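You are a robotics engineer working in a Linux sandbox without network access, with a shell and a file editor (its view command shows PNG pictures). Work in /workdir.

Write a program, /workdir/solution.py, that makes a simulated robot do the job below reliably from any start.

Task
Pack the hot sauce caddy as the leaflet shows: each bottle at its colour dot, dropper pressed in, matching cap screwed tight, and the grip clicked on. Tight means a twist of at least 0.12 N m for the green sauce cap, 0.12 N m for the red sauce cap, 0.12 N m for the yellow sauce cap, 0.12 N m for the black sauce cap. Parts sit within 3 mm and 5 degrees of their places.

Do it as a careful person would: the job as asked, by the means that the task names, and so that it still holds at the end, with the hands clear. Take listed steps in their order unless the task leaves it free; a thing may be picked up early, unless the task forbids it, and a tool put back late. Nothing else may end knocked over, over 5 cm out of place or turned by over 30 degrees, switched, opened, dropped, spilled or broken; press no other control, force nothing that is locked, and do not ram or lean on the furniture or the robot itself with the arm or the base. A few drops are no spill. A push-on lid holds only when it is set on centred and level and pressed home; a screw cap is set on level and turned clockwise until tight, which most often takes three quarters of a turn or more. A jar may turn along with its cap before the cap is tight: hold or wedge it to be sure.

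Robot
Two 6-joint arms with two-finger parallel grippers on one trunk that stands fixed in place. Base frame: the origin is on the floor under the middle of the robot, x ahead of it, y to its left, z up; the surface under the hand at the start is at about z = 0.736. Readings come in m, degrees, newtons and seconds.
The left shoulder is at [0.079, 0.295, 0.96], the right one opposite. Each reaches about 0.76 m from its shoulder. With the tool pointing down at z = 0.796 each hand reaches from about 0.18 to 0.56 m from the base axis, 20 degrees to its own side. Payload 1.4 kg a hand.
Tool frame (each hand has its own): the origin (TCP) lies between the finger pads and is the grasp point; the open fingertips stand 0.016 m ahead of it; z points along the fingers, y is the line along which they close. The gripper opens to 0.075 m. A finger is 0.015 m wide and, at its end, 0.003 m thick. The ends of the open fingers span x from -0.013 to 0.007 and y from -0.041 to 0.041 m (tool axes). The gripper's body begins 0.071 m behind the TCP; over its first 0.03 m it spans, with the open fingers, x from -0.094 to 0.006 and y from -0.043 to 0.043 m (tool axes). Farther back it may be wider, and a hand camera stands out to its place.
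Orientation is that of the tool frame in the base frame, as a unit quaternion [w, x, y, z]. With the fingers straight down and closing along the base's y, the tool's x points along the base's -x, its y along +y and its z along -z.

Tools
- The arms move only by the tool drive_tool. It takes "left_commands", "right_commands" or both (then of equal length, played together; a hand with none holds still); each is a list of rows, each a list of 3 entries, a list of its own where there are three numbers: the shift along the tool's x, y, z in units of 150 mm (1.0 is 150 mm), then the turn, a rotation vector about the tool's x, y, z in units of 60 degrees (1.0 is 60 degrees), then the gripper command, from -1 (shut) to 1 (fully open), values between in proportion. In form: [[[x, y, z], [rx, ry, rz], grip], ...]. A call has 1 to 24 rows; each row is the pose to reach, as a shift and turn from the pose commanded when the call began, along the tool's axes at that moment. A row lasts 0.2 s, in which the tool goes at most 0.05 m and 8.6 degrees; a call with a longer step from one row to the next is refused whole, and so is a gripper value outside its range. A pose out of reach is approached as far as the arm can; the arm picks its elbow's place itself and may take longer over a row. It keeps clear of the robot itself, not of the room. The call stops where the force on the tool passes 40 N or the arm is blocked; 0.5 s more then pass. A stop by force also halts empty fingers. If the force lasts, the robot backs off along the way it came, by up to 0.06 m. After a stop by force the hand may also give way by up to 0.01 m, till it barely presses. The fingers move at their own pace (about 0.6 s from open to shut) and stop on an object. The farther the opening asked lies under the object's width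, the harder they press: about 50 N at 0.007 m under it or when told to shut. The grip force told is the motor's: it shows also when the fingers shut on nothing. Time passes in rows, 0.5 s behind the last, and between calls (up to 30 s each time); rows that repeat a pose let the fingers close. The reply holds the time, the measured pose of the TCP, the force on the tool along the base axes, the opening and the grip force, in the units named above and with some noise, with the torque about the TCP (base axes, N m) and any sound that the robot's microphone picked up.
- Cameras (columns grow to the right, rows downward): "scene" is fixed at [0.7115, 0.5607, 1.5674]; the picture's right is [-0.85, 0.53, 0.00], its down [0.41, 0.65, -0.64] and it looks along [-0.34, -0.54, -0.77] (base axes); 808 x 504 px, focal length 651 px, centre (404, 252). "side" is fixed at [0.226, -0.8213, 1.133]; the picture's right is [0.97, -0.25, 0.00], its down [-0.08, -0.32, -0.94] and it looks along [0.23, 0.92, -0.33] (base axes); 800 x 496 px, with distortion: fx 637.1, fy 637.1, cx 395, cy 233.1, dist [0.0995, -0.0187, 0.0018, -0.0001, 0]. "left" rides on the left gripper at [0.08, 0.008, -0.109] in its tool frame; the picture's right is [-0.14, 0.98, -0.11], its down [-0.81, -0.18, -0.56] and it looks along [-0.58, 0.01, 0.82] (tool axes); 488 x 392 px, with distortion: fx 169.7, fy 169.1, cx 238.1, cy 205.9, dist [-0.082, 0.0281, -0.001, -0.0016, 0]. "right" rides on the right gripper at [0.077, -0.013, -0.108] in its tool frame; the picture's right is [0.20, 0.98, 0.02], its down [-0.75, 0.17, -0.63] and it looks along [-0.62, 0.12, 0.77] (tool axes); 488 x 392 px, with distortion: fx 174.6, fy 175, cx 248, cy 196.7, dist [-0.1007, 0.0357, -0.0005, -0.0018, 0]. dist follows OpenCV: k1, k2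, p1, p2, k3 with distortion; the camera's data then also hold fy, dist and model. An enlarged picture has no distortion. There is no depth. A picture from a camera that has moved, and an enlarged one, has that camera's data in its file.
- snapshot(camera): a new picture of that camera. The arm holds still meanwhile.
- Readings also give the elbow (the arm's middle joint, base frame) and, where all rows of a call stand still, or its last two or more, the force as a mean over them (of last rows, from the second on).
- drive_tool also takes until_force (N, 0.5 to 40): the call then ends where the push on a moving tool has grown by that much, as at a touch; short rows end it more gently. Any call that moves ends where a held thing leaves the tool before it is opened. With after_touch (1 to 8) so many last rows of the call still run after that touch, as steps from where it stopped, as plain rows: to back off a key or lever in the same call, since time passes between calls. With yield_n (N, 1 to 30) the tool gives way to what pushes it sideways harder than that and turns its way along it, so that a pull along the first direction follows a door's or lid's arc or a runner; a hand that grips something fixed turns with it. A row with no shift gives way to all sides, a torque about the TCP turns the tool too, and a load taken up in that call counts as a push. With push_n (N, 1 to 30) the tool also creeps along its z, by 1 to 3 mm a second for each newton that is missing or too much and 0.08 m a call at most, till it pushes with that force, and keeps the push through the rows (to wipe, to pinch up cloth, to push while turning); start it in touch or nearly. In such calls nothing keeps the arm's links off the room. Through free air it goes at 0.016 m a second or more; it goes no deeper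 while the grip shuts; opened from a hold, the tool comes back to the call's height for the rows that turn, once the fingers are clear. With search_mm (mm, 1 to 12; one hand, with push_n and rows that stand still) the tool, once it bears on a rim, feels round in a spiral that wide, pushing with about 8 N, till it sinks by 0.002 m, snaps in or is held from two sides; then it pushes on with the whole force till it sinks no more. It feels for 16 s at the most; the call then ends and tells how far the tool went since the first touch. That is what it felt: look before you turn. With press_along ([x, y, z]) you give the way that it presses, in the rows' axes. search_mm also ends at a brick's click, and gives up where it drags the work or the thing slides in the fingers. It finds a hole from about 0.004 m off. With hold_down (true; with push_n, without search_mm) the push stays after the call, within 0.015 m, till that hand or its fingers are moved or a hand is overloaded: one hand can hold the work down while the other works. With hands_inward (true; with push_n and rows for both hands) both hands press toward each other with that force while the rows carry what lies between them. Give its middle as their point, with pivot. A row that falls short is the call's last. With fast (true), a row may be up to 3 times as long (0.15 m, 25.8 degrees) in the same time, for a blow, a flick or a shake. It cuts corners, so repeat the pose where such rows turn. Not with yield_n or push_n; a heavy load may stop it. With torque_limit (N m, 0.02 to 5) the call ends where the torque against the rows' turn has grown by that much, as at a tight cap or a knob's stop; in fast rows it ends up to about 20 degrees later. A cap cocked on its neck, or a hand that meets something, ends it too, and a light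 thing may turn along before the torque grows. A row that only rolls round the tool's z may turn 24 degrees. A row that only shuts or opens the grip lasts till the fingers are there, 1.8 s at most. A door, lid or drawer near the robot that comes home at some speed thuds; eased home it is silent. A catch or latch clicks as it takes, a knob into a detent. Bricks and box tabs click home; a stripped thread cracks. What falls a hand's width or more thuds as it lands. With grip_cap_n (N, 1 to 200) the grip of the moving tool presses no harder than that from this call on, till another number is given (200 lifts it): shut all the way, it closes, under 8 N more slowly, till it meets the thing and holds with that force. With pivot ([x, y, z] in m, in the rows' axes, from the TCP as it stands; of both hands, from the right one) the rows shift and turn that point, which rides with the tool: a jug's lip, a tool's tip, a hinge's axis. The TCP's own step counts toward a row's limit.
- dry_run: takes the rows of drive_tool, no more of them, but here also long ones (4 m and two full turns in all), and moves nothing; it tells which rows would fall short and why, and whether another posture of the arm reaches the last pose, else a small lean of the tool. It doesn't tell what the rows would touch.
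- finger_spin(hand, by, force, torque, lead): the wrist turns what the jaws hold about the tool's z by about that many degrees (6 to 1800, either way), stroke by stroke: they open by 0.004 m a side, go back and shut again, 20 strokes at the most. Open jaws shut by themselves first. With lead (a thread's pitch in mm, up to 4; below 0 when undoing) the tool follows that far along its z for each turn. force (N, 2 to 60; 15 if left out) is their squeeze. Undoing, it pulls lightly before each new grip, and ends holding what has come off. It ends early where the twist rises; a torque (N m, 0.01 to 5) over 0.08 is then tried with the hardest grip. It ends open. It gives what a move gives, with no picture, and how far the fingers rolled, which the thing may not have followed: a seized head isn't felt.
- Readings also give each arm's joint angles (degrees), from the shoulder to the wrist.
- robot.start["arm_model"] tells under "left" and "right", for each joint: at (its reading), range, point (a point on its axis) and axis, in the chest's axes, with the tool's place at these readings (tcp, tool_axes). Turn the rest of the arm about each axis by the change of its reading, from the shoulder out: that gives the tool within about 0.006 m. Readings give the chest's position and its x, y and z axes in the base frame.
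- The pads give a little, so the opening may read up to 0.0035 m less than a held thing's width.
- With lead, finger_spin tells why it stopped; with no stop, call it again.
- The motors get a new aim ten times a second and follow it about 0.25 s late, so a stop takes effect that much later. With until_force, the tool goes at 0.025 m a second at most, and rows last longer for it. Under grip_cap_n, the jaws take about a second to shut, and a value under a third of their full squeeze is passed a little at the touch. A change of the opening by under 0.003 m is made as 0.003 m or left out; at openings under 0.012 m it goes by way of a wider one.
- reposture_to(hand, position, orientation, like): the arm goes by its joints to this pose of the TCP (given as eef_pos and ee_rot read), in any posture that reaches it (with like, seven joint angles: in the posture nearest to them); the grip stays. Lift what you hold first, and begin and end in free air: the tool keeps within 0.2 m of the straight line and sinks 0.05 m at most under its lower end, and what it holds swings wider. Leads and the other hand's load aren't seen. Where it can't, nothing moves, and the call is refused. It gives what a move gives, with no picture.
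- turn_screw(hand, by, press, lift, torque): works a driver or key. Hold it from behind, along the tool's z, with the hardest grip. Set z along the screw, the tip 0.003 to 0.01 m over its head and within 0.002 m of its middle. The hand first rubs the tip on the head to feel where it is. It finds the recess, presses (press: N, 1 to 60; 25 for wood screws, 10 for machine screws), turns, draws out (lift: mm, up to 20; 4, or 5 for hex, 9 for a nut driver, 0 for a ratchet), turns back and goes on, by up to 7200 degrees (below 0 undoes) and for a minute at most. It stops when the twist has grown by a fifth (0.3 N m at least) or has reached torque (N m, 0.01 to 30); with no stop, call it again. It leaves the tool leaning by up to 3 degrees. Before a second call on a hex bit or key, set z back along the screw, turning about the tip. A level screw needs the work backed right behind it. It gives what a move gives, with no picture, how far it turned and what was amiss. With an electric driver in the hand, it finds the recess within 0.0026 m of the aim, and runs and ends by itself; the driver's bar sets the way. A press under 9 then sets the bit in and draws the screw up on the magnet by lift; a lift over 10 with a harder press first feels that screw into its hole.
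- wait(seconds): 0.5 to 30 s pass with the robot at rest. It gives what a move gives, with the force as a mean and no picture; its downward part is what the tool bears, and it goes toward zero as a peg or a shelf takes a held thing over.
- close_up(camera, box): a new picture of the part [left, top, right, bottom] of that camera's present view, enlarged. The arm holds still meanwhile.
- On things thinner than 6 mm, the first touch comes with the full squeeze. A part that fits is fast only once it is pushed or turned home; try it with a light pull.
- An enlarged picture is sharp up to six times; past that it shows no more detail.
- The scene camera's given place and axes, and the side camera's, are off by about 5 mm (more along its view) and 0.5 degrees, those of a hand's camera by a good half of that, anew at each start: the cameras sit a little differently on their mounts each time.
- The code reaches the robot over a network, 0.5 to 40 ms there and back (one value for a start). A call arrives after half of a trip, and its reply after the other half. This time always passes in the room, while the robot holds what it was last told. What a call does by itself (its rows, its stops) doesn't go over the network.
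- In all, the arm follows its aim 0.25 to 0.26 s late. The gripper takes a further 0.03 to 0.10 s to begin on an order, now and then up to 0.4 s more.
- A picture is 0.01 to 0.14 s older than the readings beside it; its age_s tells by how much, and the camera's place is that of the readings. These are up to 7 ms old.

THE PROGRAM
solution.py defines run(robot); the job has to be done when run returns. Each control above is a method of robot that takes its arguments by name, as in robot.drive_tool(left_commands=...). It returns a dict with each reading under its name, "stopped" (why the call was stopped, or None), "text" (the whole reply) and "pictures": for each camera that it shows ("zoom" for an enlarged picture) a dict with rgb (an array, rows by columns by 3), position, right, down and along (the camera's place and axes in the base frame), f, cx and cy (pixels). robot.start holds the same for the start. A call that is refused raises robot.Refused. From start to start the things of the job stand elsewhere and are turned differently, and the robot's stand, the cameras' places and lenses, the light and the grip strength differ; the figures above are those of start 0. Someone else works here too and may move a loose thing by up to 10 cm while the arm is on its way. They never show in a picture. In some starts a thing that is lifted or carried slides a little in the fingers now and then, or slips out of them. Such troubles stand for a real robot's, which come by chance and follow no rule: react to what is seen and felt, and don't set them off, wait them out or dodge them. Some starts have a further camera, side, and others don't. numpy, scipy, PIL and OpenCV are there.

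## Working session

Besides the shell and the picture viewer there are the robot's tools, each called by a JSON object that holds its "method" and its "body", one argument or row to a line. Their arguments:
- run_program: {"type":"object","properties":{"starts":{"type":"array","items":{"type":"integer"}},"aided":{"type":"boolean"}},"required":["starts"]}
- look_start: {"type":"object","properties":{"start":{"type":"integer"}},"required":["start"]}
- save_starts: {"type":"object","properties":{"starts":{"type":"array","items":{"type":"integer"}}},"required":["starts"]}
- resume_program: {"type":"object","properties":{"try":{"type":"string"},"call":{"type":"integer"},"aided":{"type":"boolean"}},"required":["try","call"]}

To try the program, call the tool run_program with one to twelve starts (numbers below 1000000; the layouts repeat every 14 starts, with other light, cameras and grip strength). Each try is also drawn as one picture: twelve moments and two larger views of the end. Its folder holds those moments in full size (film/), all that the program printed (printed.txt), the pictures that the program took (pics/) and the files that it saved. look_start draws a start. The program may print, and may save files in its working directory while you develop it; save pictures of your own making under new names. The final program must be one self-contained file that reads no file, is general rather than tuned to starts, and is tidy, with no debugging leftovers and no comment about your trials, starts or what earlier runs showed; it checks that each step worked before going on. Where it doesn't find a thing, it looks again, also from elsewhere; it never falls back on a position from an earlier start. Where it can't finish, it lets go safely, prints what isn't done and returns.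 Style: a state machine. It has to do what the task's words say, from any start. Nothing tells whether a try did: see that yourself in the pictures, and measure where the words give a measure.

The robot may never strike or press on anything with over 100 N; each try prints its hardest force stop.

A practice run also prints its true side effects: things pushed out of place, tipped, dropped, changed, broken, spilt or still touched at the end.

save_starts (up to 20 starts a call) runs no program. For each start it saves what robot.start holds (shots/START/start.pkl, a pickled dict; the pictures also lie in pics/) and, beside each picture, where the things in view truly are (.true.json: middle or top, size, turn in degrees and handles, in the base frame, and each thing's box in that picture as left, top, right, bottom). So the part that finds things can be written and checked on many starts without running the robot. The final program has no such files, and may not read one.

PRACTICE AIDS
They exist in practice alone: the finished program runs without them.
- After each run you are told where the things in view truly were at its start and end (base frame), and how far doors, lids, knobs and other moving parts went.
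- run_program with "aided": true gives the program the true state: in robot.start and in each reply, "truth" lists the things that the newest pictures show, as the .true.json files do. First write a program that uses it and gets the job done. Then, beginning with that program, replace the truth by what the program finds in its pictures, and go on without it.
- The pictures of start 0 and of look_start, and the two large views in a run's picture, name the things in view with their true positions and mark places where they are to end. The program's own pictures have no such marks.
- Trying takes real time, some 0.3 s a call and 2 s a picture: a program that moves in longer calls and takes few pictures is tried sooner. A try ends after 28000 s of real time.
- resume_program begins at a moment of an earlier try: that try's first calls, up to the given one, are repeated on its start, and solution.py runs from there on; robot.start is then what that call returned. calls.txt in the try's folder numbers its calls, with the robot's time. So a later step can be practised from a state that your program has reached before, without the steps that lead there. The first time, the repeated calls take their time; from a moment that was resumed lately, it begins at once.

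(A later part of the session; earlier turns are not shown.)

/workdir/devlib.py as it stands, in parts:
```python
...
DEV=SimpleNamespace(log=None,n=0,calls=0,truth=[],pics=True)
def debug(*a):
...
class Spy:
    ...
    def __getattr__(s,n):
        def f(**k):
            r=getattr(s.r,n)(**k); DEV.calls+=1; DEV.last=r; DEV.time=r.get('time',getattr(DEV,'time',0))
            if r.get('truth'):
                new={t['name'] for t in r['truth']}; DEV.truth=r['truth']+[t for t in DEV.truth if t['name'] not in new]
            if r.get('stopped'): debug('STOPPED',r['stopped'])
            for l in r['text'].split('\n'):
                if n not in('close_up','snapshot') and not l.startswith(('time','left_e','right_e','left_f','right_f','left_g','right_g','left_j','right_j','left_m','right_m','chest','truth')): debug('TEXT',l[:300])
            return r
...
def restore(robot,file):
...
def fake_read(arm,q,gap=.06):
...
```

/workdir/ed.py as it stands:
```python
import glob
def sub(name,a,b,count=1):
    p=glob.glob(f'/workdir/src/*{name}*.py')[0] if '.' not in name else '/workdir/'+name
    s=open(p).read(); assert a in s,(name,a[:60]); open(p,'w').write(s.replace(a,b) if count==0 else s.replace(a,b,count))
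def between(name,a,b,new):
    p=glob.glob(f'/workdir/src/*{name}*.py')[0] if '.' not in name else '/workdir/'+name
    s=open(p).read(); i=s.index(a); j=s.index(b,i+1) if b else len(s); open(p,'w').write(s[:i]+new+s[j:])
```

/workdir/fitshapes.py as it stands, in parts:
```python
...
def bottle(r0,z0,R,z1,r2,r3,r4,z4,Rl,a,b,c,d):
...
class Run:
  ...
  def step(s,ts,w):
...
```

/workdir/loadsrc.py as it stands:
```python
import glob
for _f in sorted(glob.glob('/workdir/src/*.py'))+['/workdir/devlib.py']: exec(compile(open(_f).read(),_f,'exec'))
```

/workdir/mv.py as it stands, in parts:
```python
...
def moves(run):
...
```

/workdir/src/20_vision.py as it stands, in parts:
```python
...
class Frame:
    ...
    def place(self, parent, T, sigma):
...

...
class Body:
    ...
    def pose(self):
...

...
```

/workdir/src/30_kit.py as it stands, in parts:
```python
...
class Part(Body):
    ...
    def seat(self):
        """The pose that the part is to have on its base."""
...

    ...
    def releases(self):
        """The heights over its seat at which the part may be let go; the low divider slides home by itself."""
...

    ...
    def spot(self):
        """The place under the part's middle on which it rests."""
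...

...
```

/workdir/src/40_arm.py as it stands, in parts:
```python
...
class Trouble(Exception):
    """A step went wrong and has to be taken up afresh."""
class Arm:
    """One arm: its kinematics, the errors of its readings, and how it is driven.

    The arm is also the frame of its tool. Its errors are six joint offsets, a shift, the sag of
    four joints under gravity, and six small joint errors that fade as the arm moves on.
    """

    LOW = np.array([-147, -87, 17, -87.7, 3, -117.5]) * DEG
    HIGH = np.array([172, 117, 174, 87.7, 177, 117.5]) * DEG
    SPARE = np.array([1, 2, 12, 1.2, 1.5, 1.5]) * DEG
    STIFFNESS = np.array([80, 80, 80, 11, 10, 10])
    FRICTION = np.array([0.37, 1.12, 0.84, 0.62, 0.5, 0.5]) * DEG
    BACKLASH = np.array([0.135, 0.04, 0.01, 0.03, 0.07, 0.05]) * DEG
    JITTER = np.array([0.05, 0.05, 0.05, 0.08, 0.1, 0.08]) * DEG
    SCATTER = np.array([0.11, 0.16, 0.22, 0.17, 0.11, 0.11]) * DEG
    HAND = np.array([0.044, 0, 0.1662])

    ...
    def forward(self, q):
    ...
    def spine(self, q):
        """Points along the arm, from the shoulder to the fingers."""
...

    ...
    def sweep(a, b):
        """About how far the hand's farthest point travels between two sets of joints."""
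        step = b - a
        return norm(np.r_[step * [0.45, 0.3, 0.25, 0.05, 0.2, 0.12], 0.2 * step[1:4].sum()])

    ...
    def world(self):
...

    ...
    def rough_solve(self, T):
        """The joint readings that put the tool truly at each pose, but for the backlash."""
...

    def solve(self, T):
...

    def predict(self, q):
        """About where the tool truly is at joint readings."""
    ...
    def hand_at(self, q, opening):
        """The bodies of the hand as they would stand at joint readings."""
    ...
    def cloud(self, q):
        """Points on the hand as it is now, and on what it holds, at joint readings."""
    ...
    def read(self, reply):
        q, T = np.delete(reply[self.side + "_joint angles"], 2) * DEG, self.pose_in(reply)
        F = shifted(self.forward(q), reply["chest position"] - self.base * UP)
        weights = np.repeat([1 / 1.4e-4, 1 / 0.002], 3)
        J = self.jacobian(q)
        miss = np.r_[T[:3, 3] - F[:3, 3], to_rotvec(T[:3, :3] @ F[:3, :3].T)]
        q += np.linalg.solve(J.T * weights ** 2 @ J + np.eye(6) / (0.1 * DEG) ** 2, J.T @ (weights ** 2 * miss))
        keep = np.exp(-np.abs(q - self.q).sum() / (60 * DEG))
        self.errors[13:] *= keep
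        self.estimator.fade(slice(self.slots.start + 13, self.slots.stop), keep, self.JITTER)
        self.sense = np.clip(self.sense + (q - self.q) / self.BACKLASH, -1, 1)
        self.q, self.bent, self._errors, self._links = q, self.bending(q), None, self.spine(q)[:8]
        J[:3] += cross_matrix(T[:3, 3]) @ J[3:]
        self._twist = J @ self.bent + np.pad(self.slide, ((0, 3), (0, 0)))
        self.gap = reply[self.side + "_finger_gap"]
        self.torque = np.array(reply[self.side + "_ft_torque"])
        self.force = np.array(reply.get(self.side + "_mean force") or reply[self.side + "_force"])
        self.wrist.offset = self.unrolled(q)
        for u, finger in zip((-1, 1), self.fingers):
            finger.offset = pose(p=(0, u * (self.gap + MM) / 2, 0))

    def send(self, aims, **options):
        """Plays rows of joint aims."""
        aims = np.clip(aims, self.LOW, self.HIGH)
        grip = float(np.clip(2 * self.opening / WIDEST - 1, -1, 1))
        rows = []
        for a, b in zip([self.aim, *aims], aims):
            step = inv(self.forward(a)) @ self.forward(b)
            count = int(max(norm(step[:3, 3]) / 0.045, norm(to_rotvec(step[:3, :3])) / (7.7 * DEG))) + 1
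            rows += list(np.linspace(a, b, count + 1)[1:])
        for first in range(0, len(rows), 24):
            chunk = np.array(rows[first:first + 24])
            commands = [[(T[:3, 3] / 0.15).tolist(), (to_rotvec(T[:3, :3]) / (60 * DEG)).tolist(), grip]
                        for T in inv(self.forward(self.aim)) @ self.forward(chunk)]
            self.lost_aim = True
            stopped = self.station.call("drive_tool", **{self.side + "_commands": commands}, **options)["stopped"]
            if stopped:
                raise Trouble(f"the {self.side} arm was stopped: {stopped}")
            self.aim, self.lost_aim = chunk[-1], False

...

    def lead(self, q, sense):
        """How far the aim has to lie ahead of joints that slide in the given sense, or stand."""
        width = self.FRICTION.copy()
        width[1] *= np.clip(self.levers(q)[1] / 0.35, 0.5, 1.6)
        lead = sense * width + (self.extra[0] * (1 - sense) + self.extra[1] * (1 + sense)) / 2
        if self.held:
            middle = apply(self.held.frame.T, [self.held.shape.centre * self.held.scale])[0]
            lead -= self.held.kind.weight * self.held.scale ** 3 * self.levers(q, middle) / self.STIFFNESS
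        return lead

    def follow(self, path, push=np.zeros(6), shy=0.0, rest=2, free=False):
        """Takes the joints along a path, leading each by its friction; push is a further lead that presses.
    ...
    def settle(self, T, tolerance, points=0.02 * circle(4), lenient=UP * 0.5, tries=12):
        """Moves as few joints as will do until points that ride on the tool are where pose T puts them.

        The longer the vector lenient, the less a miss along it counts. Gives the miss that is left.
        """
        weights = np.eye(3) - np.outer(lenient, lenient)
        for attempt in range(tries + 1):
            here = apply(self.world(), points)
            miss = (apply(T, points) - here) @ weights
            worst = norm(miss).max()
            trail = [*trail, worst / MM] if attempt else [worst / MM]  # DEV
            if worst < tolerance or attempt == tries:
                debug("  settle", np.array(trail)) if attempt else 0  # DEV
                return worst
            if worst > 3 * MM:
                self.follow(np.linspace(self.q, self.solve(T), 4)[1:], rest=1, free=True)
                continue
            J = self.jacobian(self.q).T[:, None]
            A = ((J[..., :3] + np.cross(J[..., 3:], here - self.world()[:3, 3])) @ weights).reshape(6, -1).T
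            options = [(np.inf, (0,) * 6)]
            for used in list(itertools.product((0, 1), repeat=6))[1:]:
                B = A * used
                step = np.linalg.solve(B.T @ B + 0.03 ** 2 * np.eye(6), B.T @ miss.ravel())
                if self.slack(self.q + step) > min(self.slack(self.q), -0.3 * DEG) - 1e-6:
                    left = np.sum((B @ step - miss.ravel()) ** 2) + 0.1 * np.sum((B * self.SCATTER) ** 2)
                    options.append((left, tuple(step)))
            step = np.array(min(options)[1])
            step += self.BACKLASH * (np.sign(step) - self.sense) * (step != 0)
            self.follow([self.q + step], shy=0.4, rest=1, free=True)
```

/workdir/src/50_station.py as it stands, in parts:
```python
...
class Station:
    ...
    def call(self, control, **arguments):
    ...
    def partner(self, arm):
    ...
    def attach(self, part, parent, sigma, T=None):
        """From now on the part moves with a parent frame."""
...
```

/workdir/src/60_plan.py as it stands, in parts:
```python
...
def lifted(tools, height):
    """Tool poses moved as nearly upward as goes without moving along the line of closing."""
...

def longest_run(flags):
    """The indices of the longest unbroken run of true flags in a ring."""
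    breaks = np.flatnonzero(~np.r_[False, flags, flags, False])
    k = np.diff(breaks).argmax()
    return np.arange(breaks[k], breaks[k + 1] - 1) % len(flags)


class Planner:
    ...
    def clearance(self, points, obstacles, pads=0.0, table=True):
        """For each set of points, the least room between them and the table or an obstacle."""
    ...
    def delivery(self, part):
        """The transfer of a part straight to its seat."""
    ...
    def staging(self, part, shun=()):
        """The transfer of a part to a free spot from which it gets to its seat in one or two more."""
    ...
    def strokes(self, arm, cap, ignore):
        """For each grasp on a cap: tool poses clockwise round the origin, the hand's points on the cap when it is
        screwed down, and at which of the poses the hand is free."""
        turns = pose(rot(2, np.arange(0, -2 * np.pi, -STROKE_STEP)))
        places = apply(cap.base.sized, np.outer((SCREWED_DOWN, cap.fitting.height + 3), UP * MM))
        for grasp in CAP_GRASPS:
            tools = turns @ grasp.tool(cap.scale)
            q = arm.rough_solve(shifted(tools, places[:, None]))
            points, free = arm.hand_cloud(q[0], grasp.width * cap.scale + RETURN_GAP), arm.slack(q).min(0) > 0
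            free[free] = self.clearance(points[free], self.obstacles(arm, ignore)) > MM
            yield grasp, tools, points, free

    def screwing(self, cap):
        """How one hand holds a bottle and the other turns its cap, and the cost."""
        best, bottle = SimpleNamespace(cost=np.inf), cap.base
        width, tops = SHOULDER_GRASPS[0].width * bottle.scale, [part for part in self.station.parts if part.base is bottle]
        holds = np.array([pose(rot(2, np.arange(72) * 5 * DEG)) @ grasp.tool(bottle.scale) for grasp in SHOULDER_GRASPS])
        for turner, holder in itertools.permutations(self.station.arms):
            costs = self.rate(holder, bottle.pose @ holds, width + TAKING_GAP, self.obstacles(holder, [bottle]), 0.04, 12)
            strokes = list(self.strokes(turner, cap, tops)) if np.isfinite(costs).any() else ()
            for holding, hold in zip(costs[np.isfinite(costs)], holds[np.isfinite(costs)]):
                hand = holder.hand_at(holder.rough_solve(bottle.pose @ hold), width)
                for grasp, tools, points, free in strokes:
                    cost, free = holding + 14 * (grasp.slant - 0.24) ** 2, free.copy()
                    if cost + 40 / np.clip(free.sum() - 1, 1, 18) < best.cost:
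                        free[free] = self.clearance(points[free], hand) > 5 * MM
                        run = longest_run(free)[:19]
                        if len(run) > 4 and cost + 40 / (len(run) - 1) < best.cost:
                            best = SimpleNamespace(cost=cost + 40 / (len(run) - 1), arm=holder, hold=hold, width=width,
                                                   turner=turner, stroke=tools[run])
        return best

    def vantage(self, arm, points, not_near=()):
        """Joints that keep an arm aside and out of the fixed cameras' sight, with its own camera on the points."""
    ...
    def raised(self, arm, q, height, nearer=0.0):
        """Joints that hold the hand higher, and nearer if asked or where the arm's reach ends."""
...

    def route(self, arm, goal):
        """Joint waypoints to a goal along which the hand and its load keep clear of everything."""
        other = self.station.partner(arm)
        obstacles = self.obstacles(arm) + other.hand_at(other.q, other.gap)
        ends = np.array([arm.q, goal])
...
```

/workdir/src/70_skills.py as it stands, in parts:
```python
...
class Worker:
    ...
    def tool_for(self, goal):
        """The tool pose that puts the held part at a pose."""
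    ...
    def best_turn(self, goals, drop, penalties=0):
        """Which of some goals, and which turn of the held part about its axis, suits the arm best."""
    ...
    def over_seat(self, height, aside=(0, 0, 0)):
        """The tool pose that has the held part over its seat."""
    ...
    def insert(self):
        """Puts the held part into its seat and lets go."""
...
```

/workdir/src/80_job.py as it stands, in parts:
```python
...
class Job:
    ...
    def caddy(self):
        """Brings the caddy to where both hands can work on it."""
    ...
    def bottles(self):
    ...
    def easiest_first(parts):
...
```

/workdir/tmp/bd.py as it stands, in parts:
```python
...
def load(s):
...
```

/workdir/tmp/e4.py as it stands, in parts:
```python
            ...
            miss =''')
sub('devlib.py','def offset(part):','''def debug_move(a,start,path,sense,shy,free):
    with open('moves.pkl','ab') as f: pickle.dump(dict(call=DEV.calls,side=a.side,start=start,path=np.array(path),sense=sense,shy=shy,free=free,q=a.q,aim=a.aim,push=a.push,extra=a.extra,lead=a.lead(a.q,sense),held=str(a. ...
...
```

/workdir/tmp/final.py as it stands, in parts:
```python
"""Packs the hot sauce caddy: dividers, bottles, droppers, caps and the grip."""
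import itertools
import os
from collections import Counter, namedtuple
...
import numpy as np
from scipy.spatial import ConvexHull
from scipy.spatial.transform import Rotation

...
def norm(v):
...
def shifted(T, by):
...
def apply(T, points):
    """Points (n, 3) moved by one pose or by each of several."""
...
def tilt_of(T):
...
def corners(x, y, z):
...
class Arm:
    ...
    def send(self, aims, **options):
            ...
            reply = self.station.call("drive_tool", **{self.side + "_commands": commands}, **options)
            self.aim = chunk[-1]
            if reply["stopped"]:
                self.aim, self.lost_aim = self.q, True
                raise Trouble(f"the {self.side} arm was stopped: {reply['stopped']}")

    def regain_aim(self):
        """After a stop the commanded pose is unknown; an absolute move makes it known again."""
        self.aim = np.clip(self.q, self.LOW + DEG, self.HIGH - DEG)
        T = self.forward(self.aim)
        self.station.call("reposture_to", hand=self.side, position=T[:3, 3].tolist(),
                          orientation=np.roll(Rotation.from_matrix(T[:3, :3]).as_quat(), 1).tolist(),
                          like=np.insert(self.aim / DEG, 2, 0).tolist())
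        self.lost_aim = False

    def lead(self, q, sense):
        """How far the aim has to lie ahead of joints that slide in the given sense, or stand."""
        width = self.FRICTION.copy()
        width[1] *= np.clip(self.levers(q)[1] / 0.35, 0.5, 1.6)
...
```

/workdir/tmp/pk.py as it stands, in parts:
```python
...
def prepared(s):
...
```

```bash
cd /workdir && cat > tmp/q4.py <<'E'
import pickle,glob,numpy as np
np.set_printoptions(precision=1,suppress=True,linewidth=200)
M=[]
for f in glob.glob('/workdir/runs/03[25]_*/moves.pkl'):
    h=open(f,'rb')
    while 1:
        try: m=pickle.load(h); m['run']=f.split('/')[3]; M.append(m)
        except EOFError: break
D=180/np.pi
q=np.array([m['q'] for m in M])*D; a=np.array([m['aim'] for m in M])*D
print(len(M),'q',q.min(0),q.max(0),'aim',a.min(0),a.max(0))
for m in M:
    if m['aim'][3]*D>86.8: print(m['run'],m['call'],m['side'][0],m['who'],'aim %.1f q %.1f'%(m['aim'][3]*D,m['q'][3]*D),'miss',(m['aim']-m['lead']-m['q'])*D)
E
python tmp/q4.py | head -60; python -c "
import pickle
s=pickle.load(open('/workdir/shots/0/start.pkl','rb'))
for side in ('left','right'):
  m=s['arm_model'][side]
  print([j['range'] for j in (m['joints'] if 'joints' in m else m)])
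print(s.keys())"
```

```text
11742 q [ -67.3  -32.9   16.4  -75.5    5.7 -115.2] [ 71.1  72.7 155.3  88.4 150.5 118.5] aim [ -56.9  -32.6   17.   -77.9    5.  -116. ] [ 70.7  74.2 155.4  87.7 152.8 116.4]
035_start13 500 l travel aim 87.6 q 87.5 miss [ 0.1  0.5 -0.6 -0.8  0.2  0.1]
035_start13 590 r let_go aim 87.3 q 86.9 miss [-0.   0.7 -0.9 -0.2  0.1 -0. ]
035_start13 909 r travel aim 87.3 q 87.4 miss [ 0.  -0.5  0.6 -0.7 -0.1 -0.8]
035_start13 918 r settle aim 87.7 q 87.6 miss [ 0.   0.3 -0.7 -0.5 -0.2  0.1]
035_start13 919 r settle aim 87.7 q 87.6 miss [-0.   0.2 -0.3 -0.3 -0.2 -0. ]
035_start13 920 r settle aim 87.7 q 87.5 miss [ 0.1  0.1  0.  -0.3  0.2  0.1]
035_start13 921 r settle aim 87.7 q 87.5 miss [ 0.   0.1 -0.5 -0.2  0.1  0.1]
035_start13 1556 l let_go aim 87.6 q 87.3 miss [-0.  -0.3  0.4 -0.6  0.   0. ]
035_start13 1693 r travel aim 87.5 q 87.3 miss [-0.1 -0.6  0.5 -0.6 -0.2  0.3]
035_start13 1702 r settle aim 87.7 q 88.0 miss [-0.  -1.   1.2 -1.1  0.5  0.3]
035_start13 1703 r settle aim 87.7 q 87.9 miss [-0.1  0.3 -0.6 -0.8 -0.3 -0.1]
035_start13 1704 r settle aim 87.7 q 87.9 miss [-0.1  0.1 -0.3 -0.6  0.2  0.4]
035_start13 1705 r settle aim 87.7 q 87.9 miss [-0.  -0.5  0.7 -0.7 -0.1 -0.1]
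032_start12 198 r travel aim 87.2 q 87.7 miss [-0.  -1.2  1.4 -1.  -0.2 -0.4]
032_start12 775 r let_go aim 87.0 q 87.2 miss [-0.1 -0.3  1.4 -0.5 -0.  -0.1]
032_start12 1445 l glide aim 87.7 q 87.2 miss [ 0.2 -0.3 -0.3 -0.4 -0.   0. ]
032_start12 2212 r travel aim 87.2 q 86.4 miss [ 0.   0.1 -0.6  0.3  0.9 -0.5]
032_start12 2221 r glide aim 87.1 q 86.3 miss [ 0.1  1.  -1.5  0.3 -0.2 -0.1]
032_start12 2287 r let_go aim 87.6 q 87.0 miss [-0.1 -0.1  0.4 -0.3 -0.  -0.2]
035_start5 2457 l let_go aim 87.7 q 85.6 miss [ 0.   1.  -1.7  0.8  0.   0. ]
035_start11 1225 r travel aim 87.7 q 87.2 miss [-0.1 -0.6  0.5 -0.5  0.1 -1.3]
035_start11 1233 r settle aim 87.7 q 86.9 miss [-0.  -0.2  1.3 -0.3 -0.1 -0.3]
035_start11 1234 r settle aim 87.7 q 87.1 miss [ 0.1  0.1  0.  -0.3  0.3  0.3]
035_start11 1235 r settle aim 87.7 q 87.1 miss [-0.1 -0.1 -0.8 -0.2  0.3  0.1]
035_start11 1236 r settle aim 87.7 q 87.1 miss [ 0.   0.2  1.  -0.1 -0.2 -0.1]
035_start11 1239 r settle aim 87.0 q 83.9 miss [0.1 1.8 0.2 2.1 0.4 0.2]
035_start11 1240 r settle aim 87.2 q 84.3 miss [0.1 1.5 0.8 1.7 0.4 0.2]
035_start11 1241 r settle aim 87.4 q 84.4 miss [0.  1.5 0.8 1.6 0.4 0.2]
035_start11 1246 r screw aim 87.4 q 85.3 miss [-0.4  1.1  1.6  0.7  1.2 -0.2]
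035_start11 1251 r settle aim 87.6 q 85.1 miss [-0.1  1.1  1.3  0.9  1.2  0.4]
035_start11 1252 r settle aim 87.6 q 84.8 miss [-0.1  1.3  0.8  1.3  1.2  0.3]
035_start11 1253 r settle aim 87.6 q 84.8 miss [-0.1  1.3  0.9  1.3  1.2  0.3]
035_start11 1254 r settle aim 87.6 q 84.8 miss [-0.1  1.3  0.8  1.3  1.2  0.1]
035_start11 1259 r screw aim 87.4 q 84.9 miss [-0.5  0.7  2.1  1.   2.8  0.3]
035_start11 1264 r settle aim 87.6 q 84.7 miss [-0.6  0.8  1.8  1.4  3.1 -0. ]
035_start11 1265 r settle aim 87.6 q 83.9 miss [-0.6  1.4  0.8  2.1  3.1  0. ]
035_start11 1266 r settle aim 87.6 q 84.0 miss [-0.5  1.4  0.8  2.1  3.1  0. ]
035_start11 1267 r settle aim 87.6 q 84.0 miss [-0.5  1.4  0.8  2.1  3.1  0. ]
035_start11 1272 r screw aim 87.4 q 84.0 miss [-0.4  0.5  2.3  1.9  2.   0.3]
035_start11 1276 r settle aim 87.4 q 83.3 miss [-0.3  0.9  1.7  2.5  2.5  0.4]
035_start11 1277 r settle aim 87.3 q 82.8 miss [-0.1  1.3  1.   3.   2.8  0.4]
035_start11 1278 r settle aim 87.3 q 82.7 miss [-0.1  1.3  1.   3.1  2.9  0.2]
035_start11 1279 r settle aim 87.3 q 82.7 miss [-0.1  1.3  1.   3.1  3.  -0.1]
035_start11 1284 r screw aim 87.2 q 83.9 miss [-0.1  0.5  2.4  1.8  2.   0.1]
035_start11 1289 r settle aim 87.2 q 83.4 miss [0.1 0.8 1.8 2.2 2.6 0.3]
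035_start11 1290 r settle aim 87.1 q 83.4 miss [0.2 0.8 1.8 2.3 2.5 0.1]
035_start11 1291 r settle aim 87.1 q 83.2 miss [0.1 1.  1.6 2.4 2.3 0. ]
035_start11 1292 r settle aim 87.1 q 82.8 miss [0.1 1.2 1.2 2.8 2.2 0.1]
035_start11 1297 r screw aim 87.0 q 82.9 miss [-0.2  1.   1.4  2.6  1.5 -0.3]
035_start11 1302 r settle aim 87.0 q 83.0 miss [0.1 1.  1.5 2.5 2.2 0.8]
035_start11 1303 r settle aim 87.0 q 82.7 miss [0.  1.1 1.4 2.7 2.  0. ]
035_start11 1304 r settle aim 86.9 q 82.6 miss [0.1 1.2 1.2 2.9 2.  0. ]
035_start11 1305 r settle aim 86.9 q 82.6 miss [-0.   1.2  1.2  2.9  1.8 -0. ]
035_start11 1674 l let_go aim 87.0 q 87.4 miss [-0.  -0.5  1.  -0.7 -0.1 -0.1]
035_start11 2130 r let_go aim 86.9 q 86.2 miss [ 0.1  0.5 -0.2  0.   0.   0. ]
035_start10 1068 r glide aim 87.7 q 82.2 miss [ 0.1  0.3 -0.8  4.7 -0.   0.1]
035_start10 1146 r glide aim 86.9 q 86.4 miss [ 0.   0.2  0.  -0.2 -0.1 -0.1]
035_start10 1147 r let_go aim 87.5 q 86.6 miss [-0.2  0.1 -0.1  0.1  0.3 -0.2]
035_start10 1222 l let_go aim 87.3 q 86.8 miss [ 0.1 -0.  -0.  -0.1  0.  -0. ]Traceback (most recent call last):
  File "<string>", line 6, in <module>
    print([j['range'] for j in (m['joints'] if 'joints' in m else m)])
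           ~^^^^^^^^^
TypeError: string indices must be integers, not 'str'
```

```bash
cd /workdir && cat > tmp/e1.py <<'E'
import sys; sys.path.insert(0,'/workdir')
from ed import *
sub('40_arm','''    LOW = np.array([-147, -87, 17, -87.7, 3, -117.5]) * DEG
    HIGH = np.array([172, 117, 174, 87.7, 177, 117.5]) * DEG''','''    LOW = np.array([-147, -87, 17, -87.6, 3, -117.5]) * DEG
    HIGH = np.array([172, 117, 174, 87.6, 177, 117.5]) * DEG''')
sub('40_arm','''        return norm(np.r_[step * [0.45, 0.3, 0.25, 0.05, 0.2, 0.12], 0.2 * step[1:4].sum()])''',
'''        return np.hypot(norm(step * [0.45, 0.3, 0.25, 0.05, 0.2, 0.12]), 0.2 * step[..., 1:4].sum(-1))''')
sub('40_arm','''        self.gap = reply[self.side + "_finger_gap"]
''','''        self.gap = reply[self.side + "_finger_gap"]
        if reply.get("stopped") or f"{self.side} hand out of reach" in reply.get("text", ""):
            self.aim, self.lost_aim = q, True
''')
between('40_arm','''            self.lost_aim = True
            stopped =''','''    def lead(''','''            self.aim = chunk[-1]
            reply = self.station.call("drive_tool", **{self.side + "_commands": commands}, **options)
            if reply["stopped"] or "out of reach" in reply["text"]:
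                raise Trouble(f"the {self.side} arm was stopped: {reply['stopped'] or 'out of reach'}")

    def regain_aim(self):
        """After a stop the commanded pose is only roughly known; an absolute move makes it exact again."""
        aim = np.clip(self.q, self.LOW + DEG, self.HIGH - DEG)
        T = self.forward(aim)
        with contextlib.suppress(self.station.robot.Refused):
            self.station.call("reposture_to", hand=self.side, position=T[:3, 3].tolist(),
                              orientation=np.roll(Rotation.from_matrix(T[:3, :3]).as_quat(), 1).tolist(),
                              like=np.insert(aim / DEG, 2, 0).tolist())
            self.aim, self.lost_aim = aim, False
        debug("regain", self.side, "REFUSED" * self.lost_aim, (self.q - aim) / DEG)  # DEV

''')
sub('40_arm','''            if worst > 3 * MM:
                self.follow(''','''            if attempt == 4 and worst > 2 * MM:
                self.regain_aim()
            if worst > 3 * MM:
                self.follow(''')
sub('00_base','import itertools\n','import contextlib\nimport itertools\n')
sub('00_base','from scipy.spatial import ConvexHull\n','from scipy.sparse.csgraph import dijkstra\nfrom scipy.spatial import ConvexHull\n')
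between('60_plan','    def route(',None,'''    def waypoints(self, arm, ends):
        """Joints over both ends of a move, and scattered round the way between them."""
        over = [self.raised(arm, q, *detour) for q in ends
                for detour in itertools.product((0.03, 0.06, 0.1, 0.15, 0.21), (0, 0.04))]
        shares, *shifts = np.random.default_rng(len(self.station.mishaps)).uniform(
            (-0.4, -0.12, -0.09, 0), (1.4, 0.09, 0.09, 0.2), (50, 4)).T
        between = arm.predict(ends[0] + np.outer(np.clip(shares, 0, 1), ends[1] - ends[0]))
        return np.vstack([over, np.clip(arm.rough_solve(shifted(between, np.transpose(shifts))),
                                        arm.LOW + arm.SPARE, arm.HIGH - arm.SPARE)])

    def route(self, arm, goal):
        """Joint waypoints to a goal: a short way on which the hand and its load keep well clear of everything."""
        other, ends = self.station.partner(arm), np.array([arm.q, goal])
        obstacles, at_ends = self.obstacles(arm) + other.hand_at(other.q, other.gap), arm.cloud(ends)

        def room(q, points):
            return np.minimum(self.clearance(points, obstacles), elbow_room(arm.spine(q), other.spine(other.q)))

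        def toll(a, b):
            q = np.linspace(a, b, int(arm.sweep(a, b) / 0.012) + 2)
            points = arm.cloud(q)
            free, away = room(q, points), norm(points - at_ends[:, None]).min(-1)
            least = [np.interp(d, (0.02, 0.06, 0.15), (r, max(r, 0), 4 * MM)) for d, r in zip(away, granted)]
            if (free < np.min(least, 0)).any():
                return np.inf
            return 10 * arm.sweep(a, b) * np.mean(np.maximum(1 - free / 0.026, 0) ** 2)

        granted, nodes = np.minimum(room(ends, at_ends) - 2 * MM, 4 * MM), self.waypoints(arm, ends)
        nodes = np.vstack([ends, nodes[room(nodes, arm.cloud(nodes)) > granted.min()]])
        cost, checked = arm.sweep(nodes, nodes[:, None]) + 0.04, np.eye(len(nodes), dtype=bool)
        for _ in range(600):
            remaining, onward = dijkstra(cost * np.where(checked, 1, 1.15), indices=1, return_predecessors=True)
            if np.isinf(remaining[0]):
                break
            way = [0]
            while way[-1] != 1:
                way.append(onward[way[-1]])
            legs = [leg for leg in zip(way, way[1:]) if not checked[leg]]
            if not legs:
                debug("route", arm.side, "cost %.2f" % remaining[0], room(ends, at_ends) / MM, _, np.array(way))  # DEV
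                return nodes[way[1:]]
            a, b = min(legs, key=cost.__getitem__)
            cost[a, b] = cost[b, a] = cost[a, b] + toll(nodes[a], nodes[b])
            checked[a, b] = checked[b, a] = True
        debug("route", arm.side, "NONE", room(ends, at_ends) / MM, _)  # DEV
        raise Trouble(f"the {arm.side} arm has no free way")
''')
sub('60_plan','''def longest_run(''','''def elbow_room(spines, other):
    """How far an arm in each posture is from where the robot would stop it for the other arm's sake."""
    return norm(spines[..., :9, None, :] - other[:8]).min((-1, -2)) - 0.172


def longest_run(''')
sub('60_plan','''        """For each grasp on a cap: tool poses clockwise round the origin, the hand's points on the cap when it is
        screwed down, and at which of the poses the hand is free."""''','''        """For each grasp on a cap: tool poses clockwise round the origin, the hand's points and the arm's spine
        when the cap is screwed down, and at which of the poses the hand is free."""''')
sub('60_plan','yield grasp, tools, points, free','yield grasp, tools, points, arm.spine(q[0]), free')
sub('60_plan','''                hand = holder.hand_at(holder.rough_solve(bottle.pose @ hold), width)
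                for grasp, tools, points, free in strokes:
                    cost, free = holding + 14 * (grasp.slant - 0.24) ** 2, free.copy()
''','''                q = holder.rough_solve(bottle.pose @ hold)
                hand = holder.hand_at(q, width)
                for grasp, tools, points, spines, free in strokes:
                    cost, free = holding + 14 * (grasp.slant - 0.24) ** 2, free & (elbow_room(spines, holder.spine(q)) > 0.01)
''')
sub('devlib.py',"if n not in('close_up','snapshot') and not","if n not in('close_up','snapshot') and 'joints allow' not in l and not")
E
python tmp/e1.py; grep -h "meet\|in reach" runs/037_start9/log.txt | cut -c1-150 | awk 'NR%3==0' | head -40; ls runs/035_start0/ck | head -20; grep -n "fetch\|judge\|TROUBLE" runs/035_start0/log.txt | head -16 | cut -c1-150
```

```text
[1117]  7 [51 52 41 82 99 82] [23 23 30 30 30] ['every row is in reach']
[1117]  7 [  56   49   47   83   86 -112] [23 23 30 30 30] ['every row is in reach']
[1117]  7 [ 56  52  42  82  86 -82] [25 25 30 18 30] ['every row is in reach']
[1117]  7 [ 56  55  36  81  87 -52] [26 27 30  0 30] ['every row is in reach']
[1117] 14 [ 53  49  46  77 106  74] [23 23 30 30 30] ['every row is in reach']
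[1117] 14 [ 54  52  40  85  79 -95] [24 26 30 25 30] ['every row is in reach']
[1117] 14 [ 54  48  47  74  80 -64] [26 27 30  4 30] ['every row is in reach']
[1117] 14 [ 54  46  52  66  84 -34] [29 30 30  9 30] ['every row is in reach']
[1117] 14 [53 45 54 63 91 -5] [28 27 30  4 30] ['every row is in reach']
[1117] 14 [53 45 53 64 98 24] [26 26 30 18 30] ['every row is in reach']
[1117] 21 [ 56  41  60  62 110  55] [23 23 30 30 30] ['every row is in reach']
[1117] 21 [ 56  50  45  79 113  87] [23 23 30 28 30] ['every row is in reach']
[1117] 21 [ 51  44  55  69  73 -66] [26 27 30 11 30] ['every row is in reach']
[1117] 21 [ 52  38  65  55  80 -34] [29 30 30 14 30] ['every row is in reach']
[1117] 21 [53 36 70 49 90 -5] [28 28 30 13 30] ['every row is in reach']
[1117] 21 [ 55  37  68  51 101  24] [27 25 30 21 30] ['every row is in reach']
[1117] 28 [ 58  37  69  54 116  55] [22 22 30 30 30] ['every row is in reach']
[1117] 28 [ 59  49  46  79 120  89] [22 22 30 29 30] ['right hand would fall short: row 1 (row 1: the arm would meet the other arm; short by 0.004 m a
[1117] 28 [ 49  41  61  64  66 -67] [26 29 30 22 30] ['every row is in reach']
[1117] 28 [ 50  33  76  44  75 -35] [28 29 30 27 30] ['every row is in reach']
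[1117] 28 [53 29 83 36 89 -5] [29 27 30 25 30] ['every row is in reach']
[1117] 28 [ 56  30  80  39 104  24] [28 25 30 20 30] ['every row is in reach']
[1117] 36 [ 61  33  78  46 123  56] [22 22 30 30 30] ['every row is in reach']
[1117] 36 [ 62  50  47  80 128  93] [22 22 30 26 30] ['right hand would fall short: row 1 (row 1: the arm would meet the other arm; short by 0.005 m a
[1117] 36 [ 46  39  67  59  58 -69] [25 29 30 30 30] ['every row is in reach']
[1117] 36 [ 48  27  87  33  69 -34] [28 29 30 30 30] ['every row is in reach']
[1117] 36 [52 22 95 22 88 -4] [30 26 30 30 30] ['every row is in reach']
[1117] 36 [ 57  24  92  26 108  23] [27 24 30 30 30] ['every row is in reach']
0000.pkl
0103.pkl
0139.pkl
0143.pkl
0203.pkl
0257.pkl
0280.pkl
0288.pkl
0381.pkl
0382.pkl
0404.pkl
0456.pkl
0482.pkl
0489.pkl
0577.pkl
0588.pkl
0596.pkl
0696.pkl
0706.pkl
0729.pkl
76:[143] fetch low divider direct 3.2 plan 3.2 right [-17.4   0.0  37.5] slant 10 goal [389.8   0.2 744.4] 0
99:[203] judge low divider True [ 0.6 -0.2 -0.2] t[ 0.0 -0.2] y0.1
101:[203] fetch tall divider direct 1.5 plan 1.5 right [ -0.0  -5.8 158.3] slant 38 goal [389.6   0.2 744.6] 0
124:[257] judge tall divider True [ 0.1  0.1 -0.3] t[0.1 0.1] y-0.1
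126:[257] fetch red bottle direct 1.1 plan 1.1 left [  1.2  -0.3 127.4] slant 10 goal [418.3 -26.0 744.4] 0
137:[280] TROUBLE BOTTLES the caddy isn't where it was
164:[382] TROUBLE BOTTLES the red bottle can't be set down as it is held
190:[456] fetch red bottle direct 2.0 plan 2.0 left [  2.8  -0.8 127.3] slant 20 goal [399.6 -62.4 744.8] 0
201:[482] TROUBLE BOTTLES the caddy isn't where it was
231:[588] TROUBLE BOTTLES the caddy isn't where it was
261:[706] TROUBLE BOTTLES the caddy isn't where it was
291:[823] TROUBLE CADDY the caddy isn't in sight
310:[915] TROUBLE CADDY the caddy isn't in sight
329:[996] TROUBLE CADDY the caddy isn't in sight
348:[1091] TROUBLE CADDY the caddy isn't in sight
367:[1182] TROUBLE CADDY the caddy isn't in sight
```

```bash
cd /workdir && cat > tmp/e2.py <<'E'
import sys; sys.path.insert(0,'/workdir')
from ed import *
sub('40_arm','''            self.aim = chunk[-1]
            reply =''','''            reply =''')
sub('40_arm',''' or 'out of reach'}")
''',''' or 'out of reach'}")
            self.aim = chunk[-1]
''')
E
python tmp/e2.py; cat > tmp/rt.py <<'E'
# offline walk through the whole job with routes only
import sys; A=sys.argv[1:]; sys.argv=sys.argv[:1]
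exec(open('/workdir/tmp/pk.py').read())
def go(P,arm,goal,tag):
    t0=time.time(); other=P.station.partner(arm)
    try: way=P.route(arm,goal)
    except Trouble: print('   NOWAY',tag,'%.0fs'%(time.time()-t0)); fake_read(arm,goal,arm.gap); return
    pts=[arm.q,*way]; q=np.vstack([np.linspace(a,b,int(arm.sweep(a,b)/.005)+2) for a,b in zip(pts,pts[1:])])
    c=arm.cloud(q); r=P.clearance(c,P.obstacles(arm)+other.hand_at(other.q,other.gap)); away=norm(c-c[[0,-1],None]).min(-1).min(0)
    L=sum(arm.sweep(a,b) for a,b in zip(pts,pts[1:])); m=r[away>.04].min() if (away>.04).any() else .03; dt=time.time()-t0
    tl=tilt_of(arm.predict(q)@arm.held.frame.T).max()/DEG if arm.held else 0
    S.append((L/(arm.sweep(arm.q,goal)+.05),m/MM,dt,tl))
    if m<.014 or dt>8 or tl>35 and tilt_of(arm.held.pose)<.2: print('  ',tag,arm.side,'n',len(way),'len %.2f of %.2f room %.0f ends %.0f %.0f tilt %.0f %.1fs'%(L,arm.sweep(arm.q,goal),m/MM,r[0]/MM,r[-1]/MM,tl,dt))
    fake_read(arm,goal,arm.gap)
def aside(P,arm):
    pts=apply(P.station.caddy.pose,corners((-0.07,0,0.07),(-0.07,0,0.07),(0.05,0.12,0.19))); go(P,arm,P.vantage(arm,pts),'aside')
for s in map(int,A):
    job,st,P=prepared(s); S=[]; z=np.zeros(6); print('start',s)
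    for b,k in zip(st.bottles,np.random.default_rng(s).permutation(4)): b.place[:2]=np.multiply(CELLS[k],(DOT_X,DOT_Y))
    for group in ([st.low],[st.tall],st.bottles,st.droppers,st.caps,[st.grip]):
      for p in job.easiest_first(group):
        if not p.found: continue
        for k in range(3):
            d=P.delivery(p); pl=d if d.cost<7 else min(d,P.staging(p),key=lambda p:p.cost)
            if not np.isfinite(pl.cost): print('   INF',p); break
            arm=pl.arm; aside(P,st.partner(arm)); arm.opening=min(pl.width+TAKING_GAP,WIDEST)
            go(P,arm,P.raised(arm,arm.solve(p.pose@pl.hold),.045),'to %s'%p); st.spots.append(p.spot()) if p.kind in(BOTTLE,CAP) else 0
            fake_read(arm,arm.solve(p.pose@pl.hold),pl.width); st.attach(p,arm,z); arm.held=p; arm.opening=0
            fake_read(arm,arm.solve(lifted(arm.world(),pl.rise)),pl.width); W=job.worker; W.arm=arm
            try:
              if pl is d: _,W.turn=W.best_turn(shifted(p.seat,p.releases[:,None]*UP),p.depth,RELEASE_COST*p.releases); goal=p.seat@W.turn; go(P,arm,P.raised(arm,arm.solve(W.over_seat(p.depth)),.018),'carry %s %s'%(p,np.sign((p if p.kind is BOTTLE else p.base).place[:2])))
              else: goal=pl.goal@W.best_turn([pl.goal],.012)[1]; go(P,arm,arm.solve(W.tool_for(shifted(goal,.018*UP))),'stage %s'%p)
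            except Trouble as t: print('  ',t); goal=pl.goal
            fake_read(arm,P.raised(arm,arm.solve(W.tool_for(goal)),.045),pl.width+.01); arm.held=None; st.attach(p,st.table,z,goal)
            if pl is d: break
        st.attach(p,p.base.frame,z,p.seat); p.entered=p.fitted=True
    S=np.array(S); print('   routes',len(S),'mean',S.mean(0),'max',S.max(0),flush=True)
E
(python tmp/rt.py 0 2 4 > tmp/o1.txt 2>&1 &) ; timeout 560 python tmp/rt.py 1 3 5; cat tmp/o1.txt
```

```text
start 1
   to low divider right n 1 len 0.46 of 0.46 room 14 ends 30 21 tilt 0 0.0s
   routes 45 mean [ 0.7 27.2  0.1  2.8] max [ 1.4 30.0  0.8 50.2]
start 3
   carry grip [0.0 0.0] right n 2 len 0.26 of 0.21 room 11 ends 14 19 tilt 0 0.3s
   routes 45 mean [ 0.8 26.5  0.1  0.9] max [ 1.5 30.0  0.7 21.4]
start 5
   to dropper right n 1 len 0.19 of 0.19 room 13 ends 12 30 tilt 0 0.1s
   routes 45 mean [ 0.8 26.2  0.2  3.2] max [ 1.4 30.0  1.7 90.0]
start 0
   to black cap right n 1 len 0.14 of 0.14 room 11 ends 18 27 tilt 0 0.0s
   routes 45 mean [ 0.7 26.7  0.1  1.5] max [ 1.9 30.0  1.1 21.4]
start 2
   routes 45 mean [ 0.8 27.3  0.1  0.9] max [ 1.8 30.0  1.1 19.4]
```

```bash
cd /workdir && ls -d tmp/d[0-9]* | wc -l; (python tmp/rt.py 6 8 10 12 14 16 18 20 > tmp/o1.txt 2>&1 &) ; timeout 560 python tmp/rt.py 7 9 11 13 15 17 19 21; cat tmp/o1.txt; cat > tmp/rt0.py <<'E'
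exec(open('/workdir/tmp/rt.py').read())
job,_=restore(SimpleNamespace(),'/workdir/runs/035_start0/ck/0257.pkl'); st=job.station; P=job.planner; S=[]; z=np.zeros(6)
p=st.bottles[1]; pl=P.delivery(p); arm=pl.arm; aside(P,st.partner(arm))
fake_read(arm,arm.solve(p.pose@pl.hold),pl.width); st.attach(p,arm,z); arm.held=p; arm.opening=0
fake_read(arm,arm.solve(lifted(arm.world(),pl.rise)),pl.width); W=job.worker; W.arm=arm
_,W.turn=W.best_turn([p.seat],p.depth); g=P.raised(arm,arm.solve(W.over_seat(p.depth)),.018)
print(p.pose[:3,3]/MM,[ (arm.predict(q)@p.frame.T)[:3,3]/MM for q in P.route(arm,g)]); go(P,arm,g,'x'); print(S)
E
python tmp/rt0.py
```

```text
13
start 7
   routes 51 mean [ 0.7 27.3  0.1  4.8] max [ 1.3 30.0  1.3 98.7]
start 9
   carry dropper [1.0 1.0] right n 3 len 0.60 of 0.54 room 13 ends 9 12 tilt 1 0.9s
   routes 45 mean [ 0.8 26.8  0.2  1.4] max [ 1.7 30.0  1.9 17.3]
start 11
   carry yellow cap [-1.0 -1.0] left n 2 len 0.54 of 0.50 room 14 ends 16 9 tilt 1 0.5s
   routes 45 mean [ 0.7 26.3  0.2  1.5] max [ 1.4 30.0  1.0 18.0]
start 6
   carry yellow bottle [ 1.0 -1.0] left n 2 len 0.39 of 0.26 room 10 ends 16 4 tilt 9 1.0s
   carry green bottle [-1.0 -1.0] left n 3 len 0.71 of 0.60 room 14 ends 16 3 tilt 27 0.9s
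   routes 45 mean [ 0.7 27.2  0.1  1.4] max [ 1.3 30.0  1.0 27.2]
start 8
   routes 45 mean [ 0.8 26.5  0.1  1.1] max [ 1.2 30.0  1.7 14.7]
start 10
   carry grip [0.0 0.0] left n 2 len 0.39 of 0.38 room 13 ends 16 18 tilt 3 0.1s
   routes 42 mean [ 0.8 26.5  0.2  1.9] max [ 1.5 30.0  1.3 23.4]
[430.6 205.8 762.3] [array([391.6,  -6.5, 965.6]), array([363.7, -70.2, 873.0]), array([413.5, -23.3, 807.1])]
   x left n 3 len 0.55 of 0.36 room 12 ends 17 -0 tilt 12 1.0s
[(np.float64(0.8887892237628571), np.float64(30.0), 0.04599928855895996, 0), (np.float64(1.3475125561169699), np.float64(12.481554632367608), 0.9571311473846436, np.float64(12.460433814244409))]Traceback (most recent call last):
  File "/workdir/tmp/rt.py", line 18, in <module>
    job,st,P=prepared(s); S=[]; z=np.zeros(6); print('start',s)
             ~~~~~~~~^^^
  File "<string>", line 5, in prepared
  File "/workdir/devlib.py", line 71, in restore
    names=_names(robot); u=pickle.Unpickler(open(glob.glob(file)[0],'rb')); u.persistent_load=names.get
                                                 ~~~~~~~~~~~~~~~^^^
IndexError: list index out of range
```

```bash
cd /workdir && cat > tmp/mer.py <<'E'
import glob,re,numpy as np,collections
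R=collections.defaultdict(list)
for f in sorted(glob.glob('/workdir/runs/03[25]_*/log.txt')):
    L=[l for l in open(f) if 'TEXT' not in l and 'settle' not in l]
    for a,b in zip(L,L[1:]):
        if ' grasp ' in b and ' fit ' in a:
            m=[float(x) for x in re.findall(r' (\d\.\d\d)/',a)]
            k=a.split(' x2')[0].split()[-1]; R[k].append(np.mean(m))
            if np.mean(m)<.84 or len(m)<2: print(f.split('/')[3],a.strip()[:170])
for k,v in R.items(): print(k,len(v),np.percentile(v,[0,5,50]).round(2))
E
python tmp/mer.py; ./L 035_start5 170 205 200 | grep -v TEXT; ./L 035_start1 140 160 200 | grep -v TEXT;  ./L 035_start1 2285 2304 200 -f | grep -v TEXT
```

```text
032_start0 [261]   fit caddy x2 0 #179 le !0.32/0.9 d0.1 #180 ri !0.13/0.7 d0.0 #181 sc !0.31/0.9 d0.1 #182 si 0.65/0.9 d0.4
032_start10 [306]   fit tall divider x2 5 #183 le 0.88/0.8 d2.7 #184 ri !0.21/0.8 d0.3 #185 sc 0.67/0.6 d0.2 #186 si 0.91/0.7 d0.3
032_start10 [422]   fit tall divider x2 1 #247 le 0.88/0.8 d1.1 #248 ri !0.18/0.8 d0.1 #249 sc 0.64/0.6 d0.1 #250 si 0.94/0.8 d0.2
032_start10 [607]   fit tall divider x2 1 #355 le 0.89/0.8 d0.7 #356 ri !0.21/0.8 d0.1 #357 sc 0.68/0.6 d0.1 #358 si 0.94/0.8 d0.1
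032_start10 [674]   fit tall divider x2 0 #403 le 0.90/0.8 d0.6 #404 ri !0.18/0.8 d0.2 #405 sc 0.67/0.6 d0.2 #406 si 0.94/0.8 d0.2
032_start12 [1296]   fit green bottle x2 1 #602 ri 0.87/0.8 d0.3
032_start12 [1588]   fit black bottle x2 4 #726 le 0.83/0.7 d0.5
032_start7 [447]   fit yellow bottle x2 25 #264 le 0.85/1.0 d5.2 #265 ri 0.82/1.0 d1.1 #266 sc 0.85/0.9 d2.1 #267 si 0.76/0.9 d1.4
032_start7 [1274]   fit yellow bottle x2 3 #623 ri 0.84/0.8 d0.4
032_start9 [973]   fit yellow bottle x2 4 #482 le 0.76/0.5 d0.4 #483 ri 0.82/0.2 d0.2 #484 si 0.90/0.4 d0.1
035_start1 [1062]   fit red bottle x2 5 #541 ri 0.86/0.8 d0.5
035_start1 [1922]   fit black bottle x2 1 #846 le 0.87/0.7 d0.2
035_start10 [1006]   fit dropper x2 3 #534 ri 0.95/0.7 d9.8
035_start10 [1360]   fit dropper x2 5 #678 le 0.78/1.0 d1.9 #679 ri !0.23/1.0 d1.7 #680 si 0.66/1.0 d1.6
035_start10 [1406]   fit dropper x2 2 #706 le 0.67/1.0 d1.3 #707 ri !0.27/1.0 d1.0 #708 si 0.66/1.0 d1.0
035_start11 [1214]   fit yellow bottle x2 4 #585 le 0.81/0.7 d0.4 #586 si 0.70/0.2 d0.3
035_start13 [899]   fit yellow bottle x2 5 #487 le 0.78/0.7 d0.3 #488 si 0.88/0.2 d0.4
035_start13 [1179]   fit red bottle x2 5 #584 ri 0.77/0.7 d0.5 #585 sc 0.88/0.3 d0.4
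035_start13 [1582]   fit green bottle x2 8 #734 ri 0.91/0.6 d0.6
035_start13 [1688]   fit black bottle x2 0 #785 le 0.75/0.7 d0.1
035_start13 [1938]   fit black bottle x2 10 #849 le 0.85/0.6 d0.9
035_start4 [1059]   fit yellow bottle x2 2 #478 si 0.92/0.5 d0.2
035_start4 [1606]   fit green bottle x2 23 #713 le !0.54/0.7 d3.5 #714 sc 0.91/0.2 d3.5
035_start5 [856]   fit dropper x2 3 #446 ri 0.96/1.0 d3.5
035_start5 [1231]   fit black bottle x2 6 #610 le 0.79/0.5 d0.4 #611 sc 0.88/0.3 d0.1 #612 si 0.80/0.3 d0.5
035_start5 [1651]   fit red bottle x2 0 #786 ri !0.52/0.8 d0.0
035_start5 [2118]   fit yellow bottle x2 1 #970 le 0.79/0.6 d0.2
035_start5 [2336]   fit green bottle x2 0 #1051 ri !0.36/0.7 d0.0
035_start5 [2768]   fit yellow bottle x2 9 #1246 le 0.72/0.4 d0.3 #1247 ri 0.85/0.2 d0.6 #1248 si !0.53/0.5 d0.2
035_start5 [2824]   fit yellow bottle x2 11 #1276 le 0.73/0.3 d0.3 #1277 ri 0.83/0.2 d0.2 #1278 si 0.80/0.5 d0.3
035_start5 [2880]   fit yellow bottle x2 6 #1300 le 0.66/0.3 d0.5 #1301 si 0.92/0.5 d0.5
035_start5 [2935]   fit yellow bottle x2 3 #1323 le 0.71/0.3 d0.3 #1324 si 0.91/0.5 d0.4
035_start5 [2988]   fit yellow bottle x2 2 #1347 le 0.72/0.2 d0.2 #1348 si 0.91/0.5 d0.2
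035_start5 [3148]   fit yellow bottle x2 2 #1411 le 0.75/0.2 d0.2 #1412 si 0.92/0.6 d0.2
035_start9 [1152]   fit yellow bottle x2 5 #529 le 0.66/0.4 d0.6 #530 ri 0.83/0.2 d0.2 #531 si !0.36/0.4 d0.3
035_start9 [1666]   fit yellow bottle x2 10 #711 le 0.73/0.7 d4.5 #712 ri !0.13/0.3 d3.9 #713 si !0.19/0.5 d3.8
caddy 20 [0.65 0.84 0.94]
divider 45 [0.82 0.84 0.92]
bottle 145 [nan nan nan]
dropper 54 [0.66 0.89 0.95]
cap 36 [0.9  0.92 0.95]
grip 7 [0.96 0.96 0.97]
[180] line_up 1.77 low divider [395.7 9.6 834.3] yaw 89.4 tilt 0.8 | true [397.0 3.0 833.0] yaw -91.0 tilt 1 || caddy [393.8 8.5 778.9] yaw -0.6 tilt 0.0 | true [396.0 0.0 775.0] yaw 0.0 tilt 0
[192] line_up 0.50 low divider [394.0 8.4 832.3] yaw 89.3 tilt 0.3 | true [395.0 2.0 831.0] yaw -91.0 tilt 1 || caddy [393.9 8.6 778.7] yaw -0.6 tilt 0.1 | true [396.0 0.0 775.0] yaw 0.0 tilt 0
[196] peck 0 [-0.8 0.6 49.5] t[0.0 -0.3] y-0.0 of 49.8 [-0.6 -0.5 1.0]
[197] peck 0 [-1.0 1.1 47.9] t[0.1 -0.4] y-0.0 of 49.8 [-0.9 -1.0 0.7]
[203] peck 1 [0.3 -0.1 49.5] t[-0.2 -0.1] y-0.1 of 49.8 [-1.3 -1.4 0.1]
[204] peck 1 [-0.5 0.6 47.0] t[0.1 -0.4] y-0.1 of 49.8 [-0.4 -0.8 0.3]
[205] down [-0.3 1.4 43.3] t[-0.0 0.6] y-0.1 [0.8 1.3 15.5]
[205] TROUBLE DIVIDERS the low divider is stuck on its way in
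[205] STATE RECOVER t 121 cpu 28 mb 540
[141] dots [[12.0, 0.0, 0.0, 0.0], [0.0, 18.0, 0.0, 0.0], [0.0, 0.0, 9.0, 0.0], [0.0, 0.0, 0.0, 12.0]] [(np.float64(30.0), (2, 1, 0, 3)), (np.float64(51.0), (0, 1, 2, 3))]
[141] STATE DIVIDERS t 64 cpu 22 mb 483
[141] fetch low divider direct 4.2 plan 4.2 right [44.6 0.0 41.9] slant 0 goal [389.5 -24.8 768.4] 0
[156] grasp low divider [543.5 -247.4 772.0] yaw 77.4 tilt 0.4 | true [541.0 -249.0 772.0] yaw 77.0 tilt 1 miss 1.4 gap 4.8 of 5.5
[160] held low divider [544.8 -246.6 799.9] yaw 77.1 tilt 0.9 | true [542.0 -248.0 800.0] yaw 77.0 tilt 1 [0.7 -0.3 0.0] [-1.0 -0.1 0.1]
[160] TROUBLE DIVIDERS the low divider can't be set down as it is held
[160] STATE RECOVER t 84 cpu 23 mb 483
[2288] peck 1 [0.7 0.4 7.3] t[-0.8 -0.4] y0.0 of 10.8 [-1.4 -1.6 0.1]
[2289] press 3 [0.4 0.4 4.5] t[-0.8 -0.4] y0.0 [1.6 1.5 0.8] []
[2290] press 6 [-0.5 1.3 2.4] t[-0.6 -0.8] y0.0 [-0.2 -0.2 0.9] []
[2291] press 9 [-1.0 1.5 0.0] t[-0.5 -0.9] y0.0 [0.4 1.0 6.0] []
[2292] press 12 [-1.0 1.5 -1.2] t[-0.6 -0.9] y0.0 [0.2 0.2 10.7] []
[2293] press 15 [-1.2 1.4 -1.8] t[-0.6 -0.9] y0.0 [-0.8 -0.3 11.5] []
[2294] press 18 [-1.6 1.1 -3.1] t[-0.6 -0.9] y0.0 [-0.3 0.3 17.1] ['snap']
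[2294] down [-1.6 1.1 -3.1] t[-0.6 -0.9] y0.0 [-0.3 0.3 17.1]
[2301] fit tall divider x2 0 
[2304] fit tall divider x2 0 
[2304] TROUBLE GRIP the tall divider isn't where it was
[2304] STATE RECOVER t 2031 cpu 122 mb 483
numpy/_core/fromnumeric.py:3860: RuntimeWarning: Mean of empty slice.
  return _methods._mean(a, axis=axis, dtype=dtype,
numpy/_core/_methods.py:144: RuntimeWarning: invalid value encountered in scalar divide
  ret = ret.dtype.type(ret / rcount)
```

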